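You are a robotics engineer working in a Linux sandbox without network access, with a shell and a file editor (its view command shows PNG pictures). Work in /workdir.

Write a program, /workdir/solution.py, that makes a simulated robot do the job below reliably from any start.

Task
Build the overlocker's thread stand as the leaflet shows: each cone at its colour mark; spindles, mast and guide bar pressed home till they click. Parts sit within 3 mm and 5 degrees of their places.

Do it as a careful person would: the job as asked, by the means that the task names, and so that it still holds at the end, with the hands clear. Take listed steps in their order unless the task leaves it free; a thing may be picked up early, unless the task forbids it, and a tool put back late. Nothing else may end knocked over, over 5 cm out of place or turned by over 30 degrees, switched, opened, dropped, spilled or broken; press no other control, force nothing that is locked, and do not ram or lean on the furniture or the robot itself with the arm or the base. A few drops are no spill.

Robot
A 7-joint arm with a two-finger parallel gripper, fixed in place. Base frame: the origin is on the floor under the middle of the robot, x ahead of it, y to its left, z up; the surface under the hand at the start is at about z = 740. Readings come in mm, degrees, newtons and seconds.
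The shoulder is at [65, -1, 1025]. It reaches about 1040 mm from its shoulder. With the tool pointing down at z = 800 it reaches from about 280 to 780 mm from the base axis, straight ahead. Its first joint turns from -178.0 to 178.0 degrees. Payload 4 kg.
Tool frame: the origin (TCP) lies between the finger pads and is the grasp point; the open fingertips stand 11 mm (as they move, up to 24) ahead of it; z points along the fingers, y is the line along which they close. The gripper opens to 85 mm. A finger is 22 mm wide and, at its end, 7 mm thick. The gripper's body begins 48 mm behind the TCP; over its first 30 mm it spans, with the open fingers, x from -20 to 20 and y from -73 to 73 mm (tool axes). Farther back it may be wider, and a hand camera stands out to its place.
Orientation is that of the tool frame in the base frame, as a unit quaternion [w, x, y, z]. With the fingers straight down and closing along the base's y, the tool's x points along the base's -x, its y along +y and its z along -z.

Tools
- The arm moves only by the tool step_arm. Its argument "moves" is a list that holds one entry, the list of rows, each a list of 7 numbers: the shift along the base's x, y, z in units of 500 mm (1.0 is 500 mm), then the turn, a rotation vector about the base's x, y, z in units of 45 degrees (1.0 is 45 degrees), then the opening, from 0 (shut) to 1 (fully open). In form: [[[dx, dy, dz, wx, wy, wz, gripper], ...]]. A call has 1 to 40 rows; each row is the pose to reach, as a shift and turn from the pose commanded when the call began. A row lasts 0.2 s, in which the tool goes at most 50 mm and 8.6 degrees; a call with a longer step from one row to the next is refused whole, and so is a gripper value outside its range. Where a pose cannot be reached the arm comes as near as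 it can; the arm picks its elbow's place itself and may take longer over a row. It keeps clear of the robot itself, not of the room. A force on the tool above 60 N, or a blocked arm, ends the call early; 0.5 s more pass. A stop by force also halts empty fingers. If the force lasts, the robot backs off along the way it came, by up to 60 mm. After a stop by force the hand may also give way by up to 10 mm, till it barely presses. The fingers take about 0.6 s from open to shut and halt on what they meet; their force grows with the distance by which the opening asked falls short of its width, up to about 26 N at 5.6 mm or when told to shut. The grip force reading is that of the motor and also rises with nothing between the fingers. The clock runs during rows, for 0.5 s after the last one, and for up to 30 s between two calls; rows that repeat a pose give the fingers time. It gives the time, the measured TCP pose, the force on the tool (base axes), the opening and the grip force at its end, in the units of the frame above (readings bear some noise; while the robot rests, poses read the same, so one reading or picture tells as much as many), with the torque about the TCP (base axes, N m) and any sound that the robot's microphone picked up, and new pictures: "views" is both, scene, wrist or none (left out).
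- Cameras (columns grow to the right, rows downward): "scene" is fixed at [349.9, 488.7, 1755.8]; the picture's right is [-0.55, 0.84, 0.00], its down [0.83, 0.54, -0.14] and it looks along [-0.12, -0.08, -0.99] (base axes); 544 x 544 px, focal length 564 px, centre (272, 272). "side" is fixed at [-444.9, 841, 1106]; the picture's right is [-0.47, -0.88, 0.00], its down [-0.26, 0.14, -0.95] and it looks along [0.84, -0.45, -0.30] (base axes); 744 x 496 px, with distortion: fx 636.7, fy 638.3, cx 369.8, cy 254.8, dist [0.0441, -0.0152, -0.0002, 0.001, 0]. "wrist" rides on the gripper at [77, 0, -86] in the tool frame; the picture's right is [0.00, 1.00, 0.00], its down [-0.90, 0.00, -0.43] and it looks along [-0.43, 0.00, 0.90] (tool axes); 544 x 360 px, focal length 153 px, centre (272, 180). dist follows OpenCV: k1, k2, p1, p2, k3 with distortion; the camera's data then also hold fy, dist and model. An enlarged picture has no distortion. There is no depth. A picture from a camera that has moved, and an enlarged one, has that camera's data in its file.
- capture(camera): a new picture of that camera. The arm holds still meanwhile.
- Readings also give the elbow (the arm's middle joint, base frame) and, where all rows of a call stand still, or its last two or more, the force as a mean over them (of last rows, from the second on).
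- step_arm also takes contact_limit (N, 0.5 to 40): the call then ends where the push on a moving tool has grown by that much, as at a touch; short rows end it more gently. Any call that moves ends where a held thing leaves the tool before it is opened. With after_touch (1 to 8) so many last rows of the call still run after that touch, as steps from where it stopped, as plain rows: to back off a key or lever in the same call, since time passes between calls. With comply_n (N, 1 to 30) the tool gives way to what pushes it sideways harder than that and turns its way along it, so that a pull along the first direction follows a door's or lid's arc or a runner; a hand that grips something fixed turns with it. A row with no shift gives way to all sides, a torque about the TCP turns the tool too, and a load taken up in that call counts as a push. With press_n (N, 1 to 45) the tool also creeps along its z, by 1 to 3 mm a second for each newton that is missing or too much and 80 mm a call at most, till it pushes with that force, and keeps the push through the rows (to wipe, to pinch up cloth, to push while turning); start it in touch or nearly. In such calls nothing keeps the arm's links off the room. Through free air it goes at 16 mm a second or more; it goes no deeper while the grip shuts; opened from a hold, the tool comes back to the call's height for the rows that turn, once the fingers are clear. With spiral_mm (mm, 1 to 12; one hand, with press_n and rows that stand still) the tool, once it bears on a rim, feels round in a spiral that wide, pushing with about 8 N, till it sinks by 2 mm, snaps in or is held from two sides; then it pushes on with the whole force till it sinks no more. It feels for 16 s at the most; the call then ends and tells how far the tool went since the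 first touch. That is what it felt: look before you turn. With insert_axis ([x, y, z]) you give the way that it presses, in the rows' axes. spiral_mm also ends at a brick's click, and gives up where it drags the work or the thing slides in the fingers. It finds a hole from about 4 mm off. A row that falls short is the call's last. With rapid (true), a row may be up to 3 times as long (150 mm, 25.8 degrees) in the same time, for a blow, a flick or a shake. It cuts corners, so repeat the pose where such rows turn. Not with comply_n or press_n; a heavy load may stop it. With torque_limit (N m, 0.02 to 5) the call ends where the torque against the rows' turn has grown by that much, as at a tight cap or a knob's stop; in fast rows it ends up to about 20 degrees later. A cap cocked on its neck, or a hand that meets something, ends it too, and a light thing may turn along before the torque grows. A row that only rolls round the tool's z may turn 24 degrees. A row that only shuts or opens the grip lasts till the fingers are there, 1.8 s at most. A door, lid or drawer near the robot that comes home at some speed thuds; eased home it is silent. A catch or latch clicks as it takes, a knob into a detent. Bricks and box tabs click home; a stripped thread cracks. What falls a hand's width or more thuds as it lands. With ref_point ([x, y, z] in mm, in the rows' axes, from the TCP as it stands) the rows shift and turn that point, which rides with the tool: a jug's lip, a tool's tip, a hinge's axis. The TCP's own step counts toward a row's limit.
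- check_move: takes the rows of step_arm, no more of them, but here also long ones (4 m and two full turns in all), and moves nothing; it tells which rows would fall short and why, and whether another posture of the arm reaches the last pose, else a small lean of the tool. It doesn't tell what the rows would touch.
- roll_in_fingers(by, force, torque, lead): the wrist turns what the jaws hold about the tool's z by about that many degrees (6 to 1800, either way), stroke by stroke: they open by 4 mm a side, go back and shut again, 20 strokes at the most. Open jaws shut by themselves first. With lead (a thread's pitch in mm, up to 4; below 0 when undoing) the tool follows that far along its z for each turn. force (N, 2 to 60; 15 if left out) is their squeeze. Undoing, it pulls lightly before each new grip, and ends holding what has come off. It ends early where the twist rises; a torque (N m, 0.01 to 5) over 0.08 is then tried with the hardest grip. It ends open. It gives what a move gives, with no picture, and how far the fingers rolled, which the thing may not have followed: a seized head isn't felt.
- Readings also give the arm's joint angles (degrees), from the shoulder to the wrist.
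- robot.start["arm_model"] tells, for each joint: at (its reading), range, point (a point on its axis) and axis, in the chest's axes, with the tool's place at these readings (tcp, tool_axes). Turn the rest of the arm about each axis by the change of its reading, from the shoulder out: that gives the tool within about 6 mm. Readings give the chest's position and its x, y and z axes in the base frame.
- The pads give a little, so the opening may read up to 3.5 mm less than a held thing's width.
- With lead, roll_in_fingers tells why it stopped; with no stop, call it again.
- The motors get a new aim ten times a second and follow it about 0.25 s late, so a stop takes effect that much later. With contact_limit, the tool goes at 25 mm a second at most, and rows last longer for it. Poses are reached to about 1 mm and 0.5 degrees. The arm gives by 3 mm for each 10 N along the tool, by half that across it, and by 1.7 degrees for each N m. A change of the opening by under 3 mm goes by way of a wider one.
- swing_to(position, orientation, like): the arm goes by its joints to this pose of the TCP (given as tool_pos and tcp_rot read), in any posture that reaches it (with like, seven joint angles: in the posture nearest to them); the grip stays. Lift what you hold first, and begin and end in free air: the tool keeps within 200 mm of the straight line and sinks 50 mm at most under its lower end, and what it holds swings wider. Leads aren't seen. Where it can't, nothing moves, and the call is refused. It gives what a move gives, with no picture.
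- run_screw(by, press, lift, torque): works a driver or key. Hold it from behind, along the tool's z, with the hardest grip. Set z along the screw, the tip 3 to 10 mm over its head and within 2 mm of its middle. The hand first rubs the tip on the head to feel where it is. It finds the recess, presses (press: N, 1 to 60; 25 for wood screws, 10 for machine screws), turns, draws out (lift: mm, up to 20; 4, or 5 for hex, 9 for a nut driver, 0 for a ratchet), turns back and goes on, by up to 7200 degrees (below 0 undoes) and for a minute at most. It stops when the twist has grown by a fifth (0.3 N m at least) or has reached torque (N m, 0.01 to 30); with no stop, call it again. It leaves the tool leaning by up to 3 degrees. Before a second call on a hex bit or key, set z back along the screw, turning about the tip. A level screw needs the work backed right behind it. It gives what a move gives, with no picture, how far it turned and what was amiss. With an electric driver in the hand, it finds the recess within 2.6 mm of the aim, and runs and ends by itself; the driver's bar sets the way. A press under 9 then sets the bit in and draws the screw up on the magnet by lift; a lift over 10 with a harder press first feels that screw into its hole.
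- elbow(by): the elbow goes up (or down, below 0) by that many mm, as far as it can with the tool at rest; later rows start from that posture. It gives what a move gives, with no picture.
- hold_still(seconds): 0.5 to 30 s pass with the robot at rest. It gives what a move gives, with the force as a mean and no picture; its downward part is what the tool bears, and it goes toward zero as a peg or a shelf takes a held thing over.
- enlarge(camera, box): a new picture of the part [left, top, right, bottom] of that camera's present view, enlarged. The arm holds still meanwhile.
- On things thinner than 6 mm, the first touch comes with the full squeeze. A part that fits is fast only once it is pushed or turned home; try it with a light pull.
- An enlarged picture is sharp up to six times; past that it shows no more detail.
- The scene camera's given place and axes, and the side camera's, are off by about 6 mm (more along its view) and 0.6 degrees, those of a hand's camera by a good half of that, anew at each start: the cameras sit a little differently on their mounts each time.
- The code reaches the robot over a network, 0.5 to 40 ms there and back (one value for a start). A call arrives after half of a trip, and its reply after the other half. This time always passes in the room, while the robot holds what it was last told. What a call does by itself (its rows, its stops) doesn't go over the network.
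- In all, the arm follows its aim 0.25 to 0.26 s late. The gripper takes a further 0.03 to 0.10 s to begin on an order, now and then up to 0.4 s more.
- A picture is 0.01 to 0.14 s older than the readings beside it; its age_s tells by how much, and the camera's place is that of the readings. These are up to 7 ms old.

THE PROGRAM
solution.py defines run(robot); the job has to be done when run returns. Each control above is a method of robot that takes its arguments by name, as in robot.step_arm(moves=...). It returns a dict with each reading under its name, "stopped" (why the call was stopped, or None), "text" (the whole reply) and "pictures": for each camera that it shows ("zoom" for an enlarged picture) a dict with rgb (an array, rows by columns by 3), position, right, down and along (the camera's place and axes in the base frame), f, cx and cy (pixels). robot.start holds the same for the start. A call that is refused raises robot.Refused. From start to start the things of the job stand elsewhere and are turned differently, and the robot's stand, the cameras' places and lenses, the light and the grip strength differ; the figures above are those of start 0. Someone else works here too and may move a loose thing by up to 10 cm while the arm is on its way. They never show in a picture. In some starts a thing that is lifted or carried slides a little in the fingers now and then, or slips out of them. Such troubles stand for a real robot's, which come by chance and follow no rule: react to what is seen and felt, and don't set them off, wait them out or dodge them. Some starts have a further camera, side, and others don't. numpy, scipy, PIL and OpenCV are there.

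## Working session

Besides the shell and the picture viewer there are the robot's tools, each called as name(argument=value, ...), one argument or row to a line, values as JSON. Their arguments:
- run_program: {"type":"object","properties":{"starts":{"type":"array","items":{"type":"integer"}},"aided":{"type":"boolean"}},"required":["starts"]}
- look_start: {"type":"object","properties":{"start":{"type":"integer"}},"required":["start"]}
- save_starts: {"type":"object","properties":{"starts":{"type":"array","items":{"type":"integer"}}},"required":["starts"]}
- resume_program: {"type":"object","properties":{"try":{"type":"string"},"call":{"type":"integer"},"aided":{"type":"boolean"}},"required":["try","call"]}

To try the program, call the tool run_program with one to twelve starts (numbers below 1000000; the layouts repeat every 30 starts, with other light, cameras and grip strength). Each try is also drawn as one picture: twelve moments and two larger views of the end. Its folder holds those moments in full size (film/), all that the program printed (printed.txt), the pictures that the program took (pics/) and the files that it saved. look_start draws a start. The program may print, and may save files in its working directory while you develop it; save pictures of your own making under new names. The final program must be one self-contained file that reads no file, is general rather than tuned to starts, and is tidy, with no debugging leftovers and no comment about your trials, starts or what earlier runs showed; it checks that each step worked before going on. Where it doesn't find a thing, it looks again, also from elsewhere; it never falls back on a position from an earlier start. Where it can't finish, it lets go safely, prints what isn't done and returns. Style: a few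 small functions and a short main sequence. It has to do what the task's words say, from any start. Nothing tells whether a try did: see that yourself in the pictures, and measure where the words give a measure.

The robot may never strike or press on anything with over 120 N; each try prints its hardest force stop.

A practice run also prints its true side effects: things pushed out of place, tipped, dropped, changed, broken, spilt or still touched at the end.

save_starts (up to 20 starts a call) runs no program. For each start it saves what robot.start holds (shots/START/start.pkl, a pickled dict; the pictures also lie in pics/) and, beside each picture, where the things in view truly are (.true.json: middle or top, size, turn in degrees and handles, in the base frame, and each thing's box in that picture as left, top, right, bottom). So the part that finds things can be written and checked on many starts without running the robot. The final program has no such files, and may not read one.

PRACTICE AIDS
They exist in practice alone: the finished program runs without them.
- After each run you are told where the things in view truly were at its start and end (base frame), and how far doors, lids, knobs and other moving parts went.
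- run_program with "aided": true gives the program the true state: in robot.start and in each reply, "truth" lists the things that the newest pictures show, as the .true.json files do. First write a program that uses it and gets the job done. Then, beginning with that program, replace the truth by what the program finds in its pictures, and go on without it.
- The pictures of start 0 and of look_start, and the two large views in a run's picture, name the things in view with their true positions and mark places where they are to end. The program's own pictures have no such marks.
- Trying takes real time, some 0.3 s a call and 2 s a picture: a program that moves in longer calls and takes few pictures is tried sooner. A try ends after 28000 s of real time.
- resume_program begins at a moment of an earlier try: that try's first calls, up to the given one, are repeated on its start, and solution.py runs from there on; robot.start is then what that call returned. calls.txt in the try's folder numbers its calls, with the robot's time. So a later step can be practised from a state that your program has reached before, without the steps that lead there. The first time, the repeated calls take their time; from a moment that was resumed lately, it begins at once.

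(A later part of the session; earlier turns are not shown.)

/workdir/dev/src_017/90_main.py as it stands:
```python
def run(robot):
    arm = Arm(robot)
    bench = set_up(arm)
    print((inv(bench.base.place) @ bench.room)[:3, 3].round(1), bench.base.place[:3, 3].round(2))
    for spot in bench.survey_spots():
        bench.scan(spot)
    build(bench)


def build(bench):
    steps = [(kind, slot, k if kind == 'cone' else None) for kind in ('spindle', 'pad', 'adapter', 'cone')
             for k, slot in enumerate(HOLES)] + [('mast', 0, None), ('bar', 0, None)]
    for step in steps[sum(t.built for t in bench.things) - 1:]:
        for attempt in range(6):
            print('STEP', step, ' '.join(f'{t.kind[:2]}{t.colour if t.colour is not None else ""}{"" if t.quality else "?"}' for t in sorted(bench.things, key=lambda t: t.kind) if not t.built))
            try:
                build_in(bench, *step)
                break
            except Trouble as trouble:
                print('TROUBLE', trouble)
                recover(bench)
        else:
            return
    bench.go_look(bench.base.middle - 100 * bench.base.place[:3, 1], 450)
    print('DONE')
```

```bash
cd /workdir; cat src/70_steps.py src/90_main.py
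```

```text
# ---------------------------------------------------------------- picking and placing

@dataclass
class Handling:
    grips: tuple        # (the fingertips' height over the part's foot, its width there), the best first
    depth: float        # how far up the finger pads the grip's middle lies
    entry: float        # the foot's height over the table where it first meets what takes it
    seat: float         # the foot's height when the part is home
    clicks: bool = False


SPINDLE_TOP, MAST_TOP = 86, 262
HANDLING = {
    'spindle': Handling(((38, 10), (48, 10), (22, 10), (2, 10)), 15, BASE_TOP, 12, clicks=True),
    'pad': Handling(((1.5, 54),), 6.5, SPINDLE_TOP, BASE_TOP),
    'adapter': Handling(((2, 38),), 11, SPINDLE_TOP, BASE_TOP + 8),
    'cone': Handling(((58, 44), (68, 43), (78, 41), (35, 48)), 8, SPINDLE_TOP, BASE_TOP + 8),
    'mast': Handling(((170, 14), (120, 14), (70, 14)), 5, BASE_TOP, 12, clicks=True),
    'bar': Handling(((11.3, 32),), 7, MAST_TOP, MAST_TOP - 10, clicks=True),
}
PRESS = 11
NUDGES = ((0, 0), (0, 0), (0, 1.3), (0, -1.3), (1.3, 0), (-1.3, 0), (0, 2.6), (0, -2.6))


@dataclass
class Grasp:
    thing: Thing
    at: np.ndarray      # the tool's pose in the frame of the part as it was seen
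    hold: np.ndarray    # the part's pose in the tool frame, turned as it is to be built in
    width: float
    play: float         # by how much the open fingers are wider than the part
    dislike: float

    @property
    def tool(self):
        return self.thing.place @ self.at


def grasp_pose(point, low, depth, width, heading, tilt):
    """The tool's pose with the fingertips' lowest corner at height low and the pads centred on a point's vertical."""
    t = np.radians(abs(tilt)) + 1e-6
    inset = (min(depth / np.tan(t), 22 / np.cos(t) - depth * np.tan(t)) - depth * np.tan(t)) / 2
    side = 1 if tilt >= 0 else -1
    T = hand_pose((*point[:2], low), heading, tilt) @ pose((11 * side, 0, -fingertip(width)))
    return pose(-side * inset * np.cross(Z, T[:3, 1])) @ T


def standing_grips(thing, height, width, outward):
    """(tool pose, width, dislike) for taking a part that stands about upright."""
    frame = tipped(thing.place[:3, 3], bearing(thing.place[:3, 2]), lean(thing.place))
    frame = frame @ pose(turn=-bearing(frame[:3, 0]) * Z)
    headings = outward + np.arange(-165, 166, 15) if thing.shape.round else bearing(thing.place[:3, 1]) + np.r_[0, 180]
    for heading, tilt in itertools.product(headings, range(-30, 51, 5)):
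        T = frame @ grasp_pose((0, 0), height, HANDLING[thing.kind].depth, width, heading, tilt)
        yield T, width, 0.15 * abs(tilt - 15) + 0.03 * abs(wrap(heading - outward))


def lying_grips(thing, height, width, _):
    """(tool pose, width, dislike) for taking a part that lies, with the fingers slanted along its axis."""
    point = apply(thing.place, (height + HANDLING[thing.kind].depth) * Z)
    for heading, tilt in itertools.product(bearing(thing.place[:3, 2]) + np.r_[0, 180], (-30, -20, 15)):
        across = abs(hand_pose(point, heading, tilt)[:3, 1] @ thing.place[:3, :3])
        width = width if thing.shape.round else thing.shape.size[np.argmax(across)]
        sink = min(10, thing.shape.size[:2].min() / 2 - 1.5)
        yield grasp_pose(point, point[2] - sink, sink + 1.5, width, heading, tilt), width, 0.15 * abs(tilt + 30)


def grasps(bench, thing):
    """The ways to take a thing."""
    grips = standing_grips if lean(thing.place) < 45 else lying_grips
    for rank, grip in enumerate(HANDLING[thing.kind].grips):
        for T, width, dislike in grips(thing, *grip, bench.arm.outward(thing.middle)):
            at = inv(thing.place) @ T
            spin = bearing(at[:3, 1]) if thing.shape.round else 180 * (at[0, 1] < 0)
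            for play in (14, 7):
                yield Grasp(thing, at, inv(at) @ pose(turn=spin * Z), width, play, dislike + 3 * rank + 14 - play)


def overhead(bench, T, hold):
    """About where the tool will be when it carries a part over everything, above T."""
    hang = max(27, -(T[:3, :3] @ hold[:3, 3])[2])
    return raised(T, max(40, bench.safe_height() - 27 + hang - T[2, 3]))


def best_placing(bench, thing, hold, width, target):
    """(merit, the hand's clearance, the part's turn) for the best way to bring a held part to a target pose."""
    hand, options = box_points(hand_boxes(width + 7)), []
    for turn in np.arange(-165, 181, 15) if thing.shape.round else (0, 180):
        T = target @ pose(turn=turn * Z) @ inv(hold)
        bend = 15 if lean(T) > 125 else -60
        if (-35 < hand_tilt(T) < 75 and abs(T[2, 1]) < 0.3
                and bench.arm.reaches(T, bend) and bench.arm.reaches(overhead(bench, T, hold), bend)):
            room = bench.clearance(apply(T, hand), thing)
            options.append((min(room, 10) - 0.02 * abs(turn), room, turn))
    return max(options, default=(-99, -99, 0))


def grasp_room(bench, grasp):
    return bench.clearance(apply(grasp.tool, box_points(hand_boxes(grasp.width + grasp.play))), grasp.thing)


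def plan(bench, things, target, least=3):
    """The grasp that leaves most room, both where the part is and where it goes; None if there is too little."""
    best, merit, placings = None, -np.inf, {}
    for grasp in sorted((g for thing in things for g in grasps(bench, thing)), key=lambda g: g.dislike):
        if 20 - grasp.dislike <= merit:
            break
        T = grasp.tool
        if any(norm((T - bad)[:3, 3]) < 20 and abs(T[:3, 1] @ bad[:3, 1]) > 0.8 for bad in bench.blocked):
            continue
        if bench.arm.reaches(T) and bench.arm.reaches(overhead(bench, T, grasp.hold)):
            key = tuple(grasp.hold.round(1).flat)
            if key not in placings:
                placings[key] = best_placing(bench, grasp.thing, grasp.hold, grasp.width, target)
            room = grasp_room(bench, grasp) if placings[key][1] > least else least
            if room > least and min(room, 10) + placings[key][0] - grasp.dislike > merit:
                best, merit = grasp, min(room, 10) + placings[key][0] - grasp.dislike
    return best


def plan_room(bench, thing):
    """A grasp and a free spot for moving a part that is hemmed in or lies awkwardly, or else what is in its way."""
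    def in_the_way(other):
        return (other.top - bench.room[2, 3] + 40) / (other.gap(thing.middle[None] * (1, 1, 0))[0].clip(0) + 25)

    others = [t for t in bench.things if t is not thing and t.quality and not t.built and t.kind in HANDLING
              and t.kind != 'spindle' and in_the_way(t) > 0.55]
    for other in [thing] + sorted(others, key=in_the_way, reverse=True):
        for angle in LEANS[other.kind][:2]:
            spot = bench.free_spot(other, angle) if angle < lean(other.place) + 30 else None
            grasp = spot is not None and plan(bench, [other], spot)
            if grasp:
                return grasp, spot
    return None, None


def look_round(bench, grasp):
    """From well above a part, looks whether it is still there and still free."""
    thing = grasp.thing
    picture = bench.arm.look(thing.middle * (1, 1, 0) + circle(190, bench.room[2, 3])[:, 0])
    bench.notice(picture, thing.middle, (140, 140), ('pad', 'adapter', 'cone'))
    if thing not in bench.things:
        raise Trouble(f'the {thing.kind} is no longer where it was')
    if grasp_room(bench, grasp) < -1:
        raise Trouble(f'something is in the way beside the {thing.kind}')


def aim_at(bench, thing):
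    """From just above a part, measures its place, or that of the block in which it stands."""
    guide = bench.of('block')[0] if thing.kind == 'spindle' and not thing.astray else thing
    along, before = [t for t in bench.of('spindle') if guide is not thing and not t.astray], guide.place
    picture = bench.arm.look(apply(guide.place, guide.shape.corners() + 15 * np.sign(guide.shape.corners() - Z)))
    seen = bench.see_again(picture, guide)
    print('  aim', thing.kind, round(guide.quality, 2), (guide.place - before)[:3, 3])  #dbg
    for spindle in along:
        spindle.place, spindle.quality = guide.place @ inv(before) @ spindle.place, guide.quality
    if not seen:
        raise Trouble(f'the {thing.kind} is no longer where it was')


def pick(bench, grasp):
    """Takes up a part."""
    arm, thing = bench.arm, grasp.thing
    over = thing.top - grasp.tool[2, 3] + 32
    bench.straighten_arm()
    arm.opening = grasp.width + grasp.play
    print('  pick', thing.kind, apply(inv(bench.base.place), thing.middle), 'tilt', round(hand_tilt(grasp.tool)), 'twist', round(arm.twist(grasp.tool)), 'w', grasp.width, grasp.play, 'room', round(grasp_room(bench, grasp)))  #dbg
    bench.travel(raised(grasp.tool, max(over + 25, bench.safe_height() - grasp.tool[2, 3])))
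    look_round(bench, grasp)
    bench.travel(raised(grasp.tool, over + 25))
    aim_at(bench, thing)
    arm.settle(raised(grasp.tool, over))
    thing.quality = 0
    if arm.follow([raised(arm.aim, grasp.tool[2, 3] - arm.tool[2, 3])], contact_limit=5):
        bench.blocked.append(grasp.tool)
        raise Trouble(f'the fingers met something beside the {thing.kind}')
    arm.settle(grasp.tool)
    arm.grip(0)
    print('  gripped', arm.width, arm.force, arm.reply['grasp_force'], arm.reply['joint angles'])  #dbg
    bench.grasp = grasp
    check_grip(bench)
    bench.held, bench.hold = thing, inv(arm.tool) @ grasp.tool @ grasp.hold
    bench.things.remove(thing)
    arm.follow([raised(arm.aim, 25)], step=8)
    check_grip(bench)


def check_grip(bench):
    if not -5.5 < bench.arm.width - bench.grasp.width < 3.5:
        raise Trouble(f'the {bench.grasp.thing.kind} is not firmly in the fingers')


def measure_hold(bench):
    """Looks how the part sits in the fingers; if it isn't as it was, tries the ways it can have slid."""
    arm, shape = bench.arm, bench.held.shape
    check_grip(bench)
    picture = arm.look(apply(arm.tool @ bench.hold, shape.corners() + 8 * np.sign(shape.corners() - Z)))

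    def refit(hold):
        x, quality, shown = fit([picture], shape, lambda x, p: (p.camera, arm.tool @ pose(x[:3], x[3:]) @ hold),
                                (2, 1, 2, 0.5, 1.5, 0.5), 3)
        hold = pose(x[:3], x[3:]) @ hold
        slide = arm.tool[:3, :3] @ (hold @ inv(bench.hold))[:3, 3]
        doubt = norm(slide * (60 / bench.grasp.width, 60 / bench.grasp.width, 1)) + norm(rotvec(hold @ inv(bench.hold)))
        return quality * min(1, shown / 0.4) - 0.004 * doubt, hold

    quality, hold = refit(bench.hold)
    first = quality  #dbg
    if quality < 0.76:
        down = -arm.tool[2, :3]
        slides = itertools.product(np.arange(-5, 31, 2.5), (-4, 0, 4), (-10, -4, 0, 4, 10))
        quality, hold = max((refit(pose(fall * down + side * np.cross(Y, down) + 15 * Z, pitch * Y) @ pose(-15 * Z)
                                   @ bench.hold) for fall, side, pitch in slides), key=lambda attempt: attempt[0])
    E = hold @ inv(bench.hold)  #dbg
    print('  hold', E[:3, 3], rotvec(E), round(first, 2), round(quality, 2), arm.width, 'SLID' * bool(norm(E[:3, 3]) > 3))  #dbg
    if quality < 0.5:
        raise Trouble(f'it is not clear how the {bench.held.kind} sits in the fingers')
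    bench.hold = hold


def foot_height(bench):
    return (bench.arm.tool @ bench.hold)[2, 3] - bench.room[2, 3]


def lower(bench):
    """Lowers the held part till it meets something, slowly at the way in and at the seat."""
    arm, how, now = bench.arm, HANDLING[bench.held.kind], foot_height(bench)
    heights = np.r_[how.entry + 3:how.entry - 6:-1.3, how.entry - 6:how.seat + 3:-5, how.seat + 3:how.seat - 8:-1.3]
    arm.follow([raised(arm.aim, height - now) for height in heights if height < now], contact_limit=4)
    print('  down', (inv(bench.base.place) @ arm.tool @ bench.hold)[:3, 3], arm.force)  #dbg
    check_grip(bench)


def press(bench, goal):
    """Presses the held part down till it clicks or sinks, keeping the yielding arm over the goal, and eases off."""
    arm, start, eased = bench.arm, foot_height(bench), bench.arm.aim
    for _ in range(16):
        if arm.clicked or foot_height(bench) < start - 4:
            break
        if norm(arm.force) > PRESS:
            arm.follow([eased] * 3, step=3)
            break
        arm.follow([pose(0.6 * (goal - arm.tool)[:3, 3] * (1, 1, 0) - 1.4 * Z) @ arm.aim])
    print('  press', _, (inv(bench.base.place) @ arm.tool @ bench.hold)[:3, 3], arm.force)  #dbg
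    check_grip(bench)


def seat(bench, goal):
    """Lowers and presses the held part, and lifts it out again unless it went home: 'home', 'loose' or 'missed'."""
    arm, how = bench.arm, HANDLING[bench.held.kind]

    def is_deep():
        return foot_height(bench) < how.seat + 2.5

    def is_home():
        return arm.clicked if how.clicks else is_deep()

    arm.clicked = False
    for _ in range(3):
        lower(bench)
        met = foot_height(bench)
        if not is_home():
            press(bench, goal)
        if is_home():
            return 'home'
        if foot_height(bench) > met - 4:
            break
    deep = is_deep()
    held_fast = arm.follow([raised(arm.aim, how.entry + 10 - foot_height(bench))], step=3, contact_limit=6)
    if how.entry == BASE_TOP and 1.5 < abs(met - how.entry) < 5:
        sight = (bench.hold - arm.mount)[:3, 3]
        bench.hold = pose(sight * (how.entry - met) / (arm.tool[2, :3] @ sight)) @ bench.hold
    return 'home' if held_fast and (deep or arm.clicked) else 'loose' if deep else 'missed'


def insert(bench, slot):
    """Brings the held part to its place and puts it in, feeling for the way."""
    arm, thing, grasp = bench.arm, bench.held, bench.grasp
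    how, outcomes = HANDLING[thing.kind], []

    def placing():
        _, room, turn = best_placing(bench, thing, bench.hold, grasp.width, bench.seat(thing.kind, slot))
        if room < -1:
            raise Trouble(f'the hand has no room to put the {thing.kind} in')
        return turn

    def at(height, x=0, y=0):
        return bench.base.place @ pose((slot + x, y, height), turn * Z) @ inv(bench.hold)

    plain = {'spindle': (np.sign(slot) * 87 - slot, 0), 'mast': (0, -20)}.get(thing.kind, (0, 0))
    turn = placing()
    bench.travel(overhead(bench, at(how.entry, 0, -100), bench.hold))
    bench.find_base()
    bench.travel(at(how.entry + 30, *plain))
    print('  joints', arm.reply['joint angles'], 'turn', turn)  #dbg
    for nudge in NUDGES:
        measure_hold(bench)
        placing()
        arm.follow([at(how.entry + 30), at(how.entry + 10)])
        if not bench.check_base(slot, 0.6):
            raise Trouble('the base is no longer where it was')
        arm.settle(at(how.entry + 4, *nudge))
        outcomes.append(seat(bench, at(how.seat, *nudge)))
        if 'home' in outcomes:
            thing.place = bench.seat(thing.kind, slot)
            return
        arm.follow([at(how.entry + 30), at(how.entry + 30, *plain)])
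        if outcomes.count('loose') == 2 and lean(thing.place) > 45:
            bench.hold, grasp.hold = (hold @ thing.shape.end_for_end() for hold in (bench.hold, grasp.hold))
            raise Trouble(f'this end of the {thing.kind} does not click')
    raise Trouble(f'the {thing.kind} does not go in')


def set_down(bench, place):
    """Lowers the held part to a pose on the table till it touches, and lets go."""
    arm, thing = bench.arm, bench.held
    bench.travel(raised(place, 45) @ inv(bench.hold))
    arm.follow([raised(arm.aim, -60)], step=4, contact_limit=4)
    print('  set down', thing.kind, thing.shape.bottom(arm.tool @ bench.hold) - bench.room[2, 3])  #dbg
    thing.place = place
    let_go(bench)


def let_go(bench):
    """Opens the fingers a little and lifts them clear of the part."""
    arm, thing = bench.arm, bench.held
    arm.follow([arm.tool])
    arm.grip(arm.width + 8)
    bench.things.append(thing)
    bench.held, thing.quality = None, 1
    arm.follow([raised(arm.aim, max(30, thing.top + 45 - arm.tool[2, 3]))], step=15)


def sits_at(thing, place):
    off = inv(place) @ thing.place
    return norm(off[:2, 3]) < 3 and abs(off[2, 3]) < 5 and lean(off) < 5


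def is_seen_in_place(bench, thing):
    picture = bench.arm.look(apply(thing.place, thing.shape.corners() * 1.15))
    place, quality = fit_free([picture], thing.shape, thing.place, 1.5, 3)
    print('  seat', (inv(thing.place) @ place)[:3, 3], round(lean(place), 1), round(quality, 2))  #dbg
    return quality > 0.55 and sits_at(thing, place)


def fetch(bench, wanted):
    """Takes up a part so that it can go to its place; first makes room for that if need be."""
    for _ in range(4):
        things = bench.find(wanted)
        grasp = plan(bench, things, wanted.place)
        aside, spot = (None, None) if grasp else plan_room(bench, things[0])
        if not aside:
            break
        print('  ASIDE', aside.thing.kind, aside.thing.colour, apply(inv(bench.base.place), spot[:3, 3]), round(lean(spot)))  #dbg
        pick(bench, aside)
        set_down(bench, spot @ pose(turn=best_placing(bench, aside.thing, bench.hold, aside.width, spot)[2] * Z))
    grasp = grasp or plan(bench, things, wanted.place, least=0)
    if not grasp:
        raise Trouble(f'the hand has no room to take the {wanted.kind}')
    pick(bench, grasp)
    return grasp.thing


def build_in(bench, kind, slot, colour):
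    """One step of the leaflet: a part goes to its place, and is heard or seen to be there."""
    print('STEP', (kind, slot, colour), ' '.join(f'{t.kind[:2]}{t.colour if t.colour is not None else ""}{"" if t.quality else "?"}' for t in sorted(bench.things, key=lambda t: t.kind) if not t.built))  #dbg
    wanted, clicks = Thing(kind, bench.seat(kind, slot), colour=colour), HANDLING[kind].clicks
    thing = next((t for t in bench.find(wanted) if not clicks and sits_at(t, wanted.place)), None)
    if not thing:
        thing = fetch(bench, wanted)
        insert(bench, slot)
        let_go(bench)
        if not clicks and not is_seen_in_place(bench, thing):
            thing.quality = 0
            raise Trouble(f'the {kind} is not seen in its place')
    thing.place, thing.built = bench.seat(kind, slot), True


def recover(bench):
    """Gets the hand empty and clear after a mishap: what it still holds goes back to where it was."""
    arm, thing = bench.arm, bench.held
    print('  recover', arm.width, apply(inv(bench.base.place), arm.tool[:3, 3]), arm.reply['stopped'])  #dbg
    if thing and arm.opening == 0:
        set_down(bench, bench.grasp.tool @ bench.grasp.hold)
    elif thing:
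        thing.place, thing.astray, bench.held = pose((*arm.tool[:2, 3], bench.room[2, 3])), True, None
        bench.things.append(thing)
    elif arm.opening == 0:
        arm.grip(arm.width + 8)
    arm.follow([raised(arm.aim, max(0, bench.safe_height() - arm.aim[2, 3]))], step=15)
    arm.grip(85)


# ---------------------------------------------------------------- the job

STEPS = [(kind, slot, mark if kind == 'cone' else None) for kind in ('spindle', 'pad', 'adapter', 'cone')
         for mark, slot in enumerate(HOLES)] + [('mast', 0, None), ('bar', 0, None)]


def persist(action, tries, remedy=None):
    """Does something; after a mishap, applies the remedy and tries again."""
    for attempt in range(tries):
        try:
            if attempt and remedy:
                remedy()
            return action()
        except Trouble as trouble:
            print('TROUBLE', trouble)  #dbg
            if attempt == tries - 1:
                raise


def survey(bench):
    for spot in bench.survey_spots():
        bench.scan(spot)


def inspect(bench):
    """From well clear of the stand, looks whether the cones, the mast and the bar are still in place."""
    doubted = [t for t in bench.things if t.built and t.kind in ('cone', 'mast', 'bar')]
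    for turn in (0, 40, -40):
        if doubted:
            bench.go_look(bench.base.middle + 120 * Z, 330, turn, (45, 40, 50, 35))
            doubted = [t for t in doubted if not is_seen_in_place(bench, t)]
    if doubted:
        raise Trouble('not seen in place: ' + ', '.join(t.kind for t in doubted))


def run(robot):
    arm, bench, left = Arm(robot), None, list(STEPS)
    try:
        bench = persist(lambda: set_up(arm), 3)
        persist(lambda: survey(bench), 3, lambda: recover(bench))
        left = prepare(bench, left)  #dbg
        while left:
            persist(lambda: build_in(bench, *left[0]), 8, lambda: recover(bench))
            left.pop(0)
        persist(lambda: inspect(bench), 2, lambda: recover(bench))
        print('The thread stand is built.')
    except Trouble as trouble:
        print(f'Stopped: {trouble}. Not done:', ', '.join(kind for kind, *_ in left) or 'the last check')
        if bench:
            with contextlib.suppress(Trouble):
                persist(lambda: recover(bench), 3)


def prepare(bench, left): return left  #dbg
```

```bash
cd /workdir; cat src/40_vision.py; cat dev/e2.py dev/hook.py dev/env.py; cat h.sh g.sh mk.sh
```

```text
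# ---------------------------------------------------------------- pictures

def camera_pose(data):
    T = np.eye(4)
    T[:3, :3] = Rotation.from_matrix(np.array([data['right'], data['down'], data['along']]).T).as_matrix()
    T[:3, 3] = data['position']
    return T


class Picture:
    """A picture with its camera's pose; screens are boxes (pose, low corner, high corner) that hide things."""

    def __init__(self, data, correction=np.eye(4), screens=()):
        self.given = camera_pose(data)
        self.camera = self.given @ correction
        self.f, self.centre = data['f'], np.array([data['cx'], data['cy']])
        self.screens = list(screens)
        self.rgb = cv2.GaussianBlur(np.asarray(data['rgb'], np.float32), (0, 0), 0.8)
        self.slopes = np.gradient(self.rgb, axis=(1, 0))
        self.heeded = np.ones(self.rgb.shape[:2], np.float32)

    def project(self, points, camera=None):
        local = apply(inv(self.camera if camera is None else camera), points)
        return local[..., :2] / np.maximum(local[..., 2:], 1) * self.f + self.centre

    def read(self, image, pixels):
        pixels = np.atleast_2d(pixels - 0.5).astype(np.float32)
        return cv2.remap(image, pixels[..., 0], pixels[..., 1], cv2.INTER_LINEAR, borderMode=cv2.BORDER_REPLICATE)

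    def shows(self, points):
        """Which points lie within the picture and behind no screen."""
        pixels = self.project(points)
        shown = ((pixels > 3) & (pixels < np.array(self.rgb.shape[1::-1]) - 3)).all(-1)
        for place, low, high in self.screens:
            eye = apply(inv(place), self.camera[:3, 3])
            rays = apply(inv(place), points) - eye + 1e-6
            a, b = (low - eye) / rays, (high - eye) / rays
            shown &= np.minimum(a, b).max(-1).clip(0) > np.maximum(a, b).min(-1).clip(None, 1)
        return shown

    def overlook(self, shape, place):
        """From now on, the edges of this known shape aren't taken for those of anything else."""
        points, tangents = shape.outline(apply(inv(place), self.camera[:3, 3]))
        strokes = self.project(apply(place, np.stack([points - 4 * tangents, points + 4 * tangents], 1)))
        cv2.polylines(self.heeded, list(strokes.astype(np.int32)), False, 0, 4)
        self.slopes = [slope * self.heeded[..., None] for slope in self.slopes]

    def colour(self, points):
        """The median colour at those of the points that it shows."""
        points = points[self.shows(points)]
        return np.median(self.read(self.rgb, self.project(points)[None])[0], 0) if len(points) else np.full(3, np.nan)

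    def pixel_size(self, point):
        return apply(inv(self.camera), point)[2] / self.f

    def edges_near(self, pixels, normals, reach):
        """For each pixel, how far along its normal the best edge lies, and whether there is one."""
        steps = np.arange(-int(2 * reach) - 1, int(2 * reach) + 2) / 2
        grid = pixels[:, None] + steps[:, None] * normals[:, None]
        gx, gy = (self.read(slope, grid) for slope in self.slopes)
        nx, ny = normals.T[:, :, None, None]
        across, along = norm(gx * nx + gy * ny, axis=2), norm(gx * ny - gy * nx, axis=2)
        before, here, after = across[:, :-2], across[:, 1:-1], across[:, 2:]
        floor = 1.2 + 0.012 * norm(self.read(self.rgb, grid), axis=2)
        good = (here >= before) & (here >= after) & (across > np.maximum(floor, 1.8 * along))[:, 1:-1]
        best = np.argmax(good * np.sqrt(here) / (1 + (steps[1:-1] / reach) ** 2), axis=1)
        before, here, after, good = (v[np.arange(len(best)), best] for v in (before, here, after, good))
        return steps[best + 1] + 0.25 * (after - before) / np.maximum(2 * here - before - after, 1e-6) * good, good


def fit(pictures, shape, model, spread, reach):
    """Moves a shape till its outline lies on the pictures' edges.

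    model(x, picture) gives the camera's and the shape's pose; x starts at 0, and spread is how far each
    entry may be off. Returns x, the share of the shown outline that met an edge, and the share shown.
    """
    x, spread = np.zeros(len(spread)), np.array(spread, float)
    for width in (reach, reach, reach / 2, reach / 2, reach / 4, 0, 0, 0):
        rows, gaps, tolerances, shown, total = [], [], [], 0, 0
        for picture in pictures:
            def pixels(values, points):
                camera, place = model(values, picture)
                return picture.project(apply(place, points), camera)

            camera, place = model(x, picture)
            points, tangents = shape.outline(apply(inv(place), camera[:3, 3]))
            seen = picture.shows(apply(picture.camera @ inv(camera) @ place, points))
            shown, total, points, tangents = shown + seen.sum(), total + len(seen), points[seen], tangents[seen]
            if not seen.any():
                continue
            at, size = pixels(x, points), picture.pixel_size(apply(place, points.mean(0)))
            normals = unit(pixels(x, points + 0.1 * tangents) - at)[:, ::-1] * (1, -1)
            gap, good = picture.edges_near(at, normals, max(width / size, 0.6 / size, 2))
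            slopes = [((pixels(x + 0.01 * step, points) - at) * normals).sum(1) * 100 for step in np.eye(len(x))]
            rows.append(np.array(slopes).T[good])
            gaps.append(gap[good])
            tolerances.append(np.full(good.sum(), max(0.4 * width / size, 0.25 / size, 0.6)))
        if sum(map(len, gaps)) < 8:
            return x, 0.0, shown / total
        rows, gaps, tolerances, change = np.vstack(rows), np.hstack(gaps), np.hstack(tolerances), 0 * x
        for _ in range(5):
            weights = 0.3 / (1 + ((gaps - rows @ change) / tolerances) ** 2) ** 2
            change = np.linalg.solve(rows.T * weights @ rows + np.diag(spread ** -2),
                                     rows.T * weights @ gaps - x / spread ** 2)
        x = x + change
    return x, np.sum(abs(gaps - rows @ change) < 2 * tolerances) / shown, shown / total


def fit_resting(picture, shape, guess, reach=4):
    """Refines the pose of a thing that can only shift and turn on the level."""
    middle = apply(guess, shape.size[2] / 2 * Z)

    def place(x):
        return pose(middle + (x[0], x[1], 0), x[2] * Z) @ pose(-middle) @ guess

    turn = 1e-3 if shape.round and lean(guess) % 179 < 1 else 5
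    x, quality, shown = fit([picture], shape, lambda x, p: (p.camera, place(x)), (10, 10, turn), reach)
    return place(x), quality, shown


def fit_free(pictures, shape, guess, spread=8, reach=5):
    """Refines the pose of a thing that may also be raised or lean; the quality is less if much of it is hidden."""
    middle = pose(shape.size[2] / 2 * Z)

    def place(x):
        return guess @ middle @ pose(x[:3], x[3:]) @ inv(middle)

    spreads = [spread] * 5 + [1e-3 if shape.round else spread]
    x, quality, shown = fit(pictures, shape, lambda x, p: (p.camera, place(x)), spreads, reach)
    return place(x), quality * min(1, shown + 0.2)


def polish(pictures, shape, place):
    """The best of many free fits started round a pose, since glints and shadows can trap a single one."""
    middle, best = pose(shape.size[2] / 2 * Z), (place, 0)
    for x in np.random.default_rng(0).uniform(-1, 1, (80, 6)) * (3, 3, 9, 6, 4, 0):
        attempt = fit_free(pictures, shape, best[0] @ middle @ pose(x[:3], x[3:]) @ inv(middle), reach=3)
        best = max(best, attempt, key=lambda found: found[1])
    return best


def level_outline(shape, place, eye, level, depth):
    """The outline's points within that depth of a level, and their directions, as an eye sees them on the level."""
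    points, tangents = shape.outline(apply(inv(place), eye))
    rays, tangents = apply(place, points) - eye, tangents @ place[:3, :3].T
    tangents = (tangents - rays * tangents[:, 2:] / rays[:, 2:]) @ (1, 1j, 0)
    keep = (abs(eye[2] + rays[:, 2] - level) < depth) & (abs(tangents) > 0.5)
    return (eye + rays * (level - eye[2]) / rays[:, 2:])[keep, :2], tangents[keep] / abs(tangents[keep])


def propose(picture, shape, rest, level, window, half, angles, count):
    """The likeliest poses of a shape in a window, by correlating edge directions on one level.

    window is a level pose on the table, half its half size, rest the shape's pose relative to the table.
    Over a wide window the view changes too much for any edges but those near the level.
    """
    eye, depth = (3000 * Z, 12) if max(half) > 60 else (apply(inv(window), picture.camera[:3, 3]), np.inf)
    cell = max(1.3, picture.pixel_size(window[:3, 3]))
    xs, ys = (np.arange(-h, h, cell) for h in np.add(half, max(shape.size) / 2))
    grid = apply(window, np.stack([*np.meshgrid(xs, ys), np.full((len(ys), len(xs)), level)], -1))
    flat = cv2.GaussianBlur(np.log(picture.read(picture.rgb, picture.project(grid)) + 15), (0, 0), 0.8)
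    gy, gx = np.gradient(flat, axis=(0, 1))
    shown = picture.shows(grid[::4, ::4]).repeat(4, 0).repeat(4, 1)[:len(ys), :len(xs)]
    field = ((gx + 1j * gy) ** 2).sum(2) / ((gx ** 2 + gy ** 2).sum(2) + 0.002) * shown
    field *= picture.read(picture.heeded, picture.project(grid))
    size = [fft.next_fast_len(n) for n in field.shape]
    spectrum, scores = fft.fft2(field.astype(np.complex64), size), np.full(field.shape, -1.0)
    turns, middle = np.zeros(field.shape), pose(-apply(rest, shape.size[2] / 2 * Z) * (1, 1, 0)) @ rest
    for angle in angles:
        points, directions = level_outline(shape, pose(turn=angle * Z) @ middle, eye, level, depth)
        kernel, (columns, rows) = np.zeros(size, np.complex64), np.round(points / cell).astype(int).T
        np.add.at(kernel, (rows % size[0], columns % size[1]), -directions ** 2 / len(points))
        score = fft.ifft2(spectrum * np.conj(fft.fft2(kernel))).real[:len(ys), :len(xs)]
        turns[score > scores] = angle
        scores = np.maximum(scores, score)
    scores *= np.outer(abs(ys) <= half[1], abs(xs) <= half[0])
    rows, columns = np.nonzero((scores == ndimage.maximum_filter(scores, int(14 / cell))) & (scores > 0.25))
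    return [window @ pose((xs[columns[k]], ys[rows[k]], 0), turns[rows[k], columns[k]] * Z) @ middle
            for k in np.argsort(-scores[rows, columns])[:count]]


LIMIT=900
def prepare(b,left):
    arm=b.arm;rng=np.random.default_rng(int(abs(b.base.place[0,3])*10)+SEED);armed=[0];call=arm.call
    def dropping(control,**k):
        if control=='step_arm' and armed[0] and b.held and len(k['moves'][0])>7 and 'contact_limit' not in k and foot_height(b)>15:
            rows=k['moves'][0];r=int(rng.integers(1,len(rows)-1));armed[0]-=1
            if armed[0]==0:
                k['moves']=[rows[:r]+[[*row[:6],min(1,(arm.width+10)/85)] for row in rows[r:r+2]]]
                call(control,**k);rep=dict(call(control,moves=[[[0,0,0,0,0,0,min(1,(arm.width+10)/85)]]*2+[[0]*7]*6],views='wrist'));rep['stopped']='emulated';print('DROP',b.held.kind,r,len(rows),apply(inv(b.base.place),rep['tool_pos']))
                return rep
        return call(control,**k)
    arm.call=dropping
    for group in GROUPS:
        for i in group:
            armed[0]=int(rng.choice([1,1,1,2])) if i>=0 else 0
            try: persist(lambda:build_in(b,*STEPS[abs(i)%18]),5,lambda:recover(b))
            except Trouble as t:
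                print('GAVE UP',t);recover(b);break
    return []
SEED=0;GROUPS=[(0,4,8,12),(3,7,11,15),(16,17)]


# ---- dev hook
import pickle as _pk, sys as _sys, traceback as _tb, builtins as _bi
LIMIT=globals().get('LIMIT',760); _LOG=[]; _OUT=open('out.txt','w'); _N=[0]
def print(*a):
    _bi.print(f'[{_N[0]}|{len(_LOG)}]',*a,file=_OUT,flush=True)
class _Rob:
    def __init__(s,r): s._r=r; s.start=r.start; s.Refused=r.Refused; s.last=None
    def __getattr__(s,n):
        f=getattr(s._r,n)
        def g(**k):
            if _N[0]>LIMIT: raise RuntimeError('watchdog')
            s.last=f(**k); _N[0]+=1
            t=[l for l in s.last['text'].split('\n') if any(w in l for w in ('heard','out of reach','left the tool','thud','click','block'))]
            if t: print('     !!',n,' / '.join(t)[:230])
            return s.last
        return g
_look=Arm.look
def _look2(self,*a,**k):
    p=_look(self,*a,**k); f=_sys._getframe(1); b=f.f_locals.get('bench') or f.f_locals.get('b') or f.f_locals.get('self')
    r=self.robot.last; pic=dict(r['pictures']['zoom']); pic['jpg']=cv2.imencode('.png',pic.pop('rgb'))[1]
    _LOG.append(dict(tag=f.f_code.co_name,call=_N[0],pic=pic,tool=self.tool,width=self.width,truth=r.get('truth'),C=self.correction,
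        hold=getattr(b,'hold',None),held=getattr(getattr(b,'held',None),'kind',None),room=getattr(b,'room',None),white=getattr(b,'white',None),marks=getattr(b,'marks',None),
        things=[(t.kind,t.place,t.colour,t.built,t.quality) for t in getattr(b,'things',[])]))
    return p
Arm.look=_look2
_recover=recover
def recover(b):
    k=b.held and b.held.kind
    try: _recover(b)
    finally:
        if k: print('   truth after',k,[(t['name'][-8:],apply(inv(b.base.place),t['centre']).round(),t['tilt']) for t in b.arm.robot.last.get('truth') or [] if k in t['name'].split()[-1] or t['tilt']>3])
_run=run
def run(robot):
    np.set_printoptions(precision=2,suppress=True,linewidth=160)
    try: _run(_Rob(robot))
    except Exception: print(_tb.format_exc()); _bi.print('CRASH',_tb.format_exc()[-300:])
    _pk.dump(dict(log=_LOG,start=robot.start),open('log.pkl','wb'))
import sys,glob,time,json;sys.path.insert(0,'/workdir/dev')
from mont import *
for f in sorted(glob.glob('/workdir/src/[1-8]*.py')): exec(compile(open(f).read(),f,'exec'))
np.set_printoptions(precision=2,suppress=True,linewidth=160)
def draw(im,pic,shape,T,col=(0,255,255),s=1):
    p,t=shape.outline(apply(inv(T),pic.camera[:3,3]));p=apply(T,p);p=p[pic.shows(p)]
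    for u,v in pic.project(p)*s: cv2.circle(im,(int((u-.5)*16),int((v-.5)*16)),12,col,-1,cv2.LINE_AA,4)
def hand(l): return [(l['tool'],*b) for b in hand_boxes(l['width']-2.5)[:-3]]
def load(run):
    D=pickle.load(open(f'/workdir/runs/{run}/log.pkl','rb'))
    return D
def mount_of(D):
    s=D['start'];T=pose(s['tool_pos']);T[:3,:3]=Rotation.from_quat(np.roll(s['tcp_rot'],-1)).as_matrix()
    return inv(T)@camera_pose(s['pictures']['wrist'])
def calib(D):
    b=[t for t in D['start']['truth'] if 'base' in t['name']][0]
    B=pose([*b['centre'][:2],740],b['yaw']*Z)
    pics=[Picture(l['pic'],screens=hand(l)) for l in D['log'] if l['tag']=='cal']
    model=lambda x,p:(p.given@pose(x[:3],x[3:6]),B@pose(x[6:9],x[9]*Z))
    x,q,s=fit(pics,SHAPES['base'],model,[4,4,8,.5,.5,.5,10,10,2,2],8)
    return pose(x[:3],x[3:6]),model(x,pics[0])[1],x,q,s
def P(l):
    d=dict(l['pic']);d['rgb']=cv2.imdecode(d['jpg'],1);l['rgb']=d['rgb']
    return Picture(d,l['C'],hand(l))
def overlay(l):
    p=P(l);im=l['rgb'].copy()
    if l['held']: draw(im,p,SHAPES[l['held']],l['tool']@l['hold'],(255,0,255))
    return im

def bench_of(l):
    b=Bench(None);b.room,b.white,b.marks,b.hold=l['room'],l['white'],l['marks'],l['hold']
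    b.things=[Thing(t[0],t[1],t[4] if len(t)>4 else 1,t[2],t[3]) for t in l['things']];b.base=b.things[0];return b

def bench_near(L,i):
    while not L[i]['things']: i-=1
    return bench_of(L[i])
# compact log
grep -vE '  base|joints|  down|STRAIGHTEN|leaflet|  recover|  gripped|heard: thud$' runs/$1/out.txt | sed 's/array//g; s/np.float64//g; s/  */ /g; s/[()]//g; s/\.,/,/g' | sed -E "s/(STEP '[a-z]*', [-0-9]*).*/\1/" | cut -c1-${W:-200} | sed -n "${2:-1},${3:-999}p"
# summary of a run's log: troubles and oddities
for r in "$@"; do echo "== $r $(grep -c STEP runs/$r/out.txt) steps, $(grep -c ' press ' runs/$r/out.txt) presses, $(grep -c ' down ' runs/$r/out.txt) downs"; grep -E 'DROP|GAVE|Stopped|built|TROUBLE|SLID|!!|ASIDE|NOT|DONE|Error|recover' runs/$r/out.txt | grep -v 'heard: snap' | sed 's/  */ /g' | cut -c1-190 | head -${N:-16}; done
cd /workdir; cat src/*.py $1 dev/hook.py > solution.py; python3 -m py_compile solution.py; date
```

```bash
cd /workdir; ls runs | tail; sh h.sh 020_start11 | cut -c1-220 | head -150
```

```text
017_start6
017_start7
017_start8
017_start9
018_start4
018_start7
019_start4
019_start7
020_start10
020_start11
[25|10] STEP 'spindle', -124
[25|10] pick spindle [ 244.25 -190.76 41. ] tilt 10 twist 0 w 10 14 room 10
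[29|12] aim spindle 0.73 [ 0.21 -0.33 0. ]
[40|12] DROP spindle 7 17 [ 60.33 -148.38 201.18]
[40|12] TROUBLE the fingers are empty
[42|12] truth after spindle ['spindle', [ 45, -108, 5.], 90, 'spindle', [ 243, -143, 41.], 0, 'spindle', [ 292, -191, 41.], 0]
[42|12] STEP 'spindle', -124
[44|13] suspects [[ 46, -107, 4.], 90, 0.54, [ 44, -273, 35.], 2, 0.44, [ 118, -272, 4.], 90, 0.43]
[48|15] examine [ 45.51 -108.01 6.13] 90.4 140 0.77 True
[48|15] ASIDE spindle None [-181.39 -152.35 4.92] 90
[50|15] pick spindle [ 45.51 -108.01 5.1 ] tilt -20 twist 29 w 10 14 room 7
[54|17] aim spindle 0.75 [ 0.47 -0.03 0. ]
[65|17] set down spindle 0.0021082897351334395
[68|17] pick spindle [-218.39 -152.74 4.92] tilt -20 twist 44 w 10 14 room 6
[72|19] aim spindle 0 [0. 0. 0.]
[72|19] TROUBLE the spindle is no longer where it was
[74|19] STEP 'spindle', -124
[76|20] suspects [[-125, -40, 16.], 90, 0.65, [-275, -117, 5.], 92, 0.59, [-341, -36, 4.], 92, 0.49, [-162, -275, 36.], 7, 0.45]
[84|24] examine [-275.17 -117.44 5.64] 91.0 176 0.62 True
[84|24] ASIDE cone 1 [-158.39 -152.1 0. ] 0
[84|24] pick cone [-300.31 3.62 54. ] tilt 20 twist 0 w 44 14 room 26
[88|26] aim cone 0.92 [-0.05 -0.21 0. ]
[99|26] set down cone -0.07690752160294778
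[102|26] ASIDE cone 1 [ 60.96 -89.76 0. ] 0
[102|26] pick cone [-158.39 -152.1 54. ] tilt 15 twist 0 w 44 14 room 80
[106|28] aim cone 0.77 [-0.2 -0.25 0. ]
[117|28] set down cone -0.06920831009028916
[120|28] ASIDE spindle None [ 199.23 -208.3 4.92] 90
[120|28] pick spindle [-275.17 -117.44 5.34] tilt 15 twist 39 w 10 14 room 6
[124|30] aim spindle 0.67 [-0.15 -0.21 0. ]
[135|30] set down spindle 0.3183191449943479
[140|30] pick spindle [ 162.23 -208.69 4.92] tilt -30 twist 77 w 10 14 room 5
[144|32] aim spindle 0.9 [ 0. -0.07 0. ]
[157|34] hold [ 4.81 -0.44 -6.23] [-0.04 -9.3 -0.17] 0.68 0.79 9.5 SLID
[170|35] press 6 [-124.15 -0.18 26.35] [0.3 0.4 1.8]
[173|36] hold [0.91 0.39 0.95] [-0.13 11.43 -0.18] 0.68 0.88 9.5 
[179|37] !! step_arm heard: snap
[182|37] STEP 'pad', -124
[184|37] pick pad [-303.93 -82.62 4. ] tilt 15 twist 0 w 54 14 room 16
[188|39] aim pad 0.96 [-0.14 0.22 0. ]
[197|39] DROP pad 3 13 [-260.58 -89.66 164.68]
[197|39] TROUBLE the fingers are empty
[199|39] truth after pad ['felt pad', [-297, -212, 4.], 0, 'felt pad', [-193, -222, 4.], 0, 'felt pad', [-287, -83, 4.], 0, 'felt pad', [-214, -93, 4.], 0]
[199|39] STEP 'pad', -124
[201|40] suspects [[-286, -83, 6.], 2, 0.92]
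[205|42] examine [-286.05 -82.86 3.94] 0.6 -131 0.98 True
[205|42] pick pad [-286.02 -82.82 4. ] tilt 15 twist 0 w 54 14 room 16
[209|44] aim pad 0.98 [-0.04 0.12 0. ]
[222|46] hold [3.66 0.66 0.37] [ 0.1 -0.91 0.04] 0.93 0.93 52.4 SLID
[232|48] seat [ 0.54 0.7 -0.65] 0.3 0.88
[232|48] STEP 'adapter', -124
[232|48] pick adapter [ -86.44 -108.24 17. ] tilt 15 twist 0 w 38 14 room 12
[236|50] aim adapter 1.02 [ 0.16 -0.14 0. ]
[249|52] hold [0.27 0.24 0.14] [0.02 0.19 0.01] 0.95 0.95 37.9 
[259|54] seat [ 0.35 0.36 -0.04] 0.1 0.86
[259|54] STEP 'cone', -124
[259|54] pick cone [250.67 -66.57 54. ] tilt 15 twist 0 w 44 14 room 28
[263|56] aim cone 0.84 [ 0.18 -0.48 0. ]
[274|56] DROP cone 5 17 [125.84 -80.77 220.08]
[274|56] TROUBLE the fingers are empty
[276|56] truth after cone ['ead cone', [191, -71, 54.], 0, 'ead cone', [ 61, -91, 54.], 0, 'ead cone', [-264, 84, 54.], 0, 'ead cone', [ 144, -102, 54.], 0]
[276|56] STEP 'cone', -124
[278|57] suspects [[ 230, -139, 43.], 94, 0.43]
[286|60] suspects []
[288|61] suspects []
[290|62] suspects [[177, -55, 35.], 100, 0.44]
[298|65] suspects []
[300|66] suspects []
[302|67] suspects []
[304|68] suspects [[ 242, -162, 46.], 88, 0.62]
[312|71] suspects []
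[314|72] suspects []
[316|73] suspects [[ 288, -171, 44.], 100, 0.44]
[324|76] suspects []
[326|77] suspects []
[328|78] suspects []
[330|79] suspects [[ 238, -164, 42.], 88, 0.54, [239, -81, 33.], 96, 0.41]
[336|82] suspects []
[340|83] suspects []
[342|84] suspects [[ 249, -176, 50.], 92, 0.47]
[350|87] suspects []
[354|88] suspects []
[356|89] suspects []
[356|89] TROUBLE no loose cone is to be seen
[358|89] STEP 'cone', -124
[360|90] suspects []
[362|91] suspects []
[364|92] suspects []
[366|93] suspects [[177, -55, 35.], 98, 0.41]
[374|96] suspects []
[376|97] suspects []
[378|98] suspects []
[380|99] suspects []
[382|100] suspects []
[384|101] suspects [[195, -75, 60.], 4, 0.63, [ 289, -171, 47.], 99, 0.45]
[388|103] examine [191.4 -71.45 53.98] 0.5 76 0.72 True
[390|103] pick cone [191.29 -71.86 54. ] tilt 15 twist -45 w 44 14 room 11
[394|105] aim cone 0.69 [-0.29 -0.47 0. ]
[407|107] hold [ 1.12 0.48 -0.81] [-0.05 0.16 -0. ] 0.77 0.77 45.0 
[417|109] seat [-0.14 -0.19 1.96] 0.1 0.82
[417|109] STEP 'spindle', 124
[417|109] pick spindle [ 243.53 -143.3 41. ] tilt 10 twist 0 w 10 14 room 10
[421|111] aim spindle 0.83 [ 0.19 -0.67 0. ]
[431|111] !! step_arm heard: thud, thud
[432|111] DROP spindle 3 12 [ 225.51 -138.63 233.58]
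[432|111] TROUBLE the fingers are empty
[434|111] truth after spindle ['spindle', [-124, -0, 49.], 0, 'spindle', [ 216, -233, 5.], 90, 'spindle', [ 292, -191, 41.], 0]
[434|111] STEP 'spindle', 124
[436|112] suspects [[ 214, -232, 7.], 91, 0.66, [159, -12, 28.], 90, 0.52, [127, -38, 28.], 92, 0.42]
[440|114] examine [ 216.63 -232.67 6.96] 87.2 -100 0.7 True
[440|114] ASIDE spindle None [-181.42 -152.6 4.92] 90
[440|114] pick spindle [ 216.63 -232.67 6.66] tilt -30 twist -13 w 10 14 room 9
[444|116] aim spindle 0 [0. 0. 0.]
[444|116] TROUBLE the spindle is no longer where it was
[446|116] STEP 'spindle', 124
[450|117] suspects [[ 205, -273, 37.], 3, 0.64, [ 211, -245, 6.], 90, 0.62, [ 369, -311, 6.], 89, 0.44, [ 139, -167, 28.], 89, 0.42]
[453|118] !! step_arm out of reach, approached as far as the arm can: row 13 row 13: joint 4 at its end 1 is at the shoulder; short by 5.0 mm and 5.0 degrees
[453|118] TROUBLE the arm was stopped on its way
[455|118] STEP 'spindle', 124
[457|119] suspects [[ 212, -244, 6.], 90, 0.66, [ 166, -374, 5.], 91, 0.6, [ 208, -273, 37.], 3, 0.58, [ 138, -165, 28.], 85, 0.46]
[460|120] !! step_arm out of reach, approached as far as the arm can: row 16 row 16: joint 4 at its end 1 is at the shoulder; short by 7.0 mm and 5.0 degrees
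[460|120] TROUBLE the arm was stopped on its way
[462|120] STEP 'spindle', 124
[466|121] suspects [[ 211, -245, 6.], 90, 0.62, [ 166, -374, 5.], 90, 0.59, [ 369, -312, 6.], 90, 0.46]
[469|122] !! step_arm out of reach, approached as far as the arm can: row 16 row 16: joint 4 at its end 1 is at the shoulder; short by 9.0 mm and 7.0 degrees
[469|122] TROUBLE the arm was stopped on its way
[469|122] GAVE UP the arm was stopped on its way
[471|122] STEP 'mast', 0
[473|122] pick mast [ -7.12 -220.22 5. ] tilt -30 twist 45 w 14.0 14 room 6
[477|124] aim mast 0.88 [ 0.51 -0.66 0. ]
[488|124] DROP mast 1 27 [ -61.82 -214.59 164.08]
[488|124] TROUBLE the fingers are empty
[490|124] truth after mast ['spindle', [ 216, -233, 5.], 90]
[490|124] STEP 'mast', 0
[492|125] suspects [[ -9, -220, 4.], 89, 0.97, [ -93, -277, 4.], 90, 0.81, [ 68, -275, 4.], 90, 0.8, [ 34, -275, 4.], 90, 0.75]
[496|127] examine [ -9.39 -219.99 4.56] 89.9 174 0.93 True
[496|127] examine [ -9.43 -219.98 4.57] 90.0 174 0.93 True
[496|127] pick mast [ -9.39 -219.99 5.41] tilt -30 twist 45 w 14.0 14 room 7
[500|129] aim mast 0.83 [ 0.19 -0.14 0. ]
[513|131] hold [ 0.94 -0.11 0.53] [-0.02 -0.04 -0.07] 0.8 0.8 14.1 
[521|132] !! step_arm heard: snap
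[521|132] press 2 [ 0.92 0.23 11.58] [-0.2 2. 3.9]
[524|132] STEP 'bar', 0
[526|132] pick bar [ 27.97 -168.96 10. ] tilt 10 twist -26 w 32 14 room 31
[530|134] aim bar 0.84 [ 0.17 -0.03 0. ]
[541|134] DROP bar 2 10 [ 29.05 -170.08 214.58]
[541|134] TROUBLE the fingers are empty
[543|134] truth after bar ['spindle', [ 216, -232, 5.], 90]
[543|134] STEP 'bar', 0
[545|135] suspects [[ 28, -169, 10.], 2, 0.88, [ 87, -169, 20.], 5, 0.49]
```

```bash
cd /workdir; cat dev/show.py dev/mont.py dev/ed.py; python3 dev/show.py 020_start11 16 18 57 113 115 116
```

```text
from env import *
run=sys.argv[1];D=load(run);L=D['log'];idx=[int(a) for a in sys.argv[2:]]
mont([overlay(L[i]) for i in idx],3 if len(idx)>4 else 2,'/workdir/pics/show.png',labels=[f"{i} {L[i]['tag']}" for i in idx])
import sys,pickle,numpy as np,cv2
def mont(ims,cols,path,scale=1,labels=None):
    H=max(i.shape[0] for i in ims);W=max(i.shape[1] for i in ims)
    rows=-(-len(ims)//cols)
    m=np.zeros((rows*H,cols*W,3),np.uint8)
    for k,i in enumerate(ims):
        i=np.ascontiguousarray(i).copy()
        if labels: cv2.putText(i,str(labels[k]),(4,18),0,.6,(255,255,0),2)
        m[k//cols*H:k//cols*H+i.shape[0],k%cols*W:k%cols*W+i.shape[1]]=i
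    if scale!=1: m=cv2.resize(m,None,fx=scale,fy=scale,interpolation=cv2.INTER_AREA)
    cv2.imwrite(path,m[...,::-1])
def sub(path, old, new, count=1):
    s=open(path).read()
    assert s.count(old)>=1, (path, old[:60])
    open(path,'w').write(s.replace(old,new,count))
def between(path, a, b, new):
    s=open(path).read(); i=s.index(a); j=s.index(b,i) if b else len(s)
    open(path,'w').write(s[:i]+new+s[j:])
```

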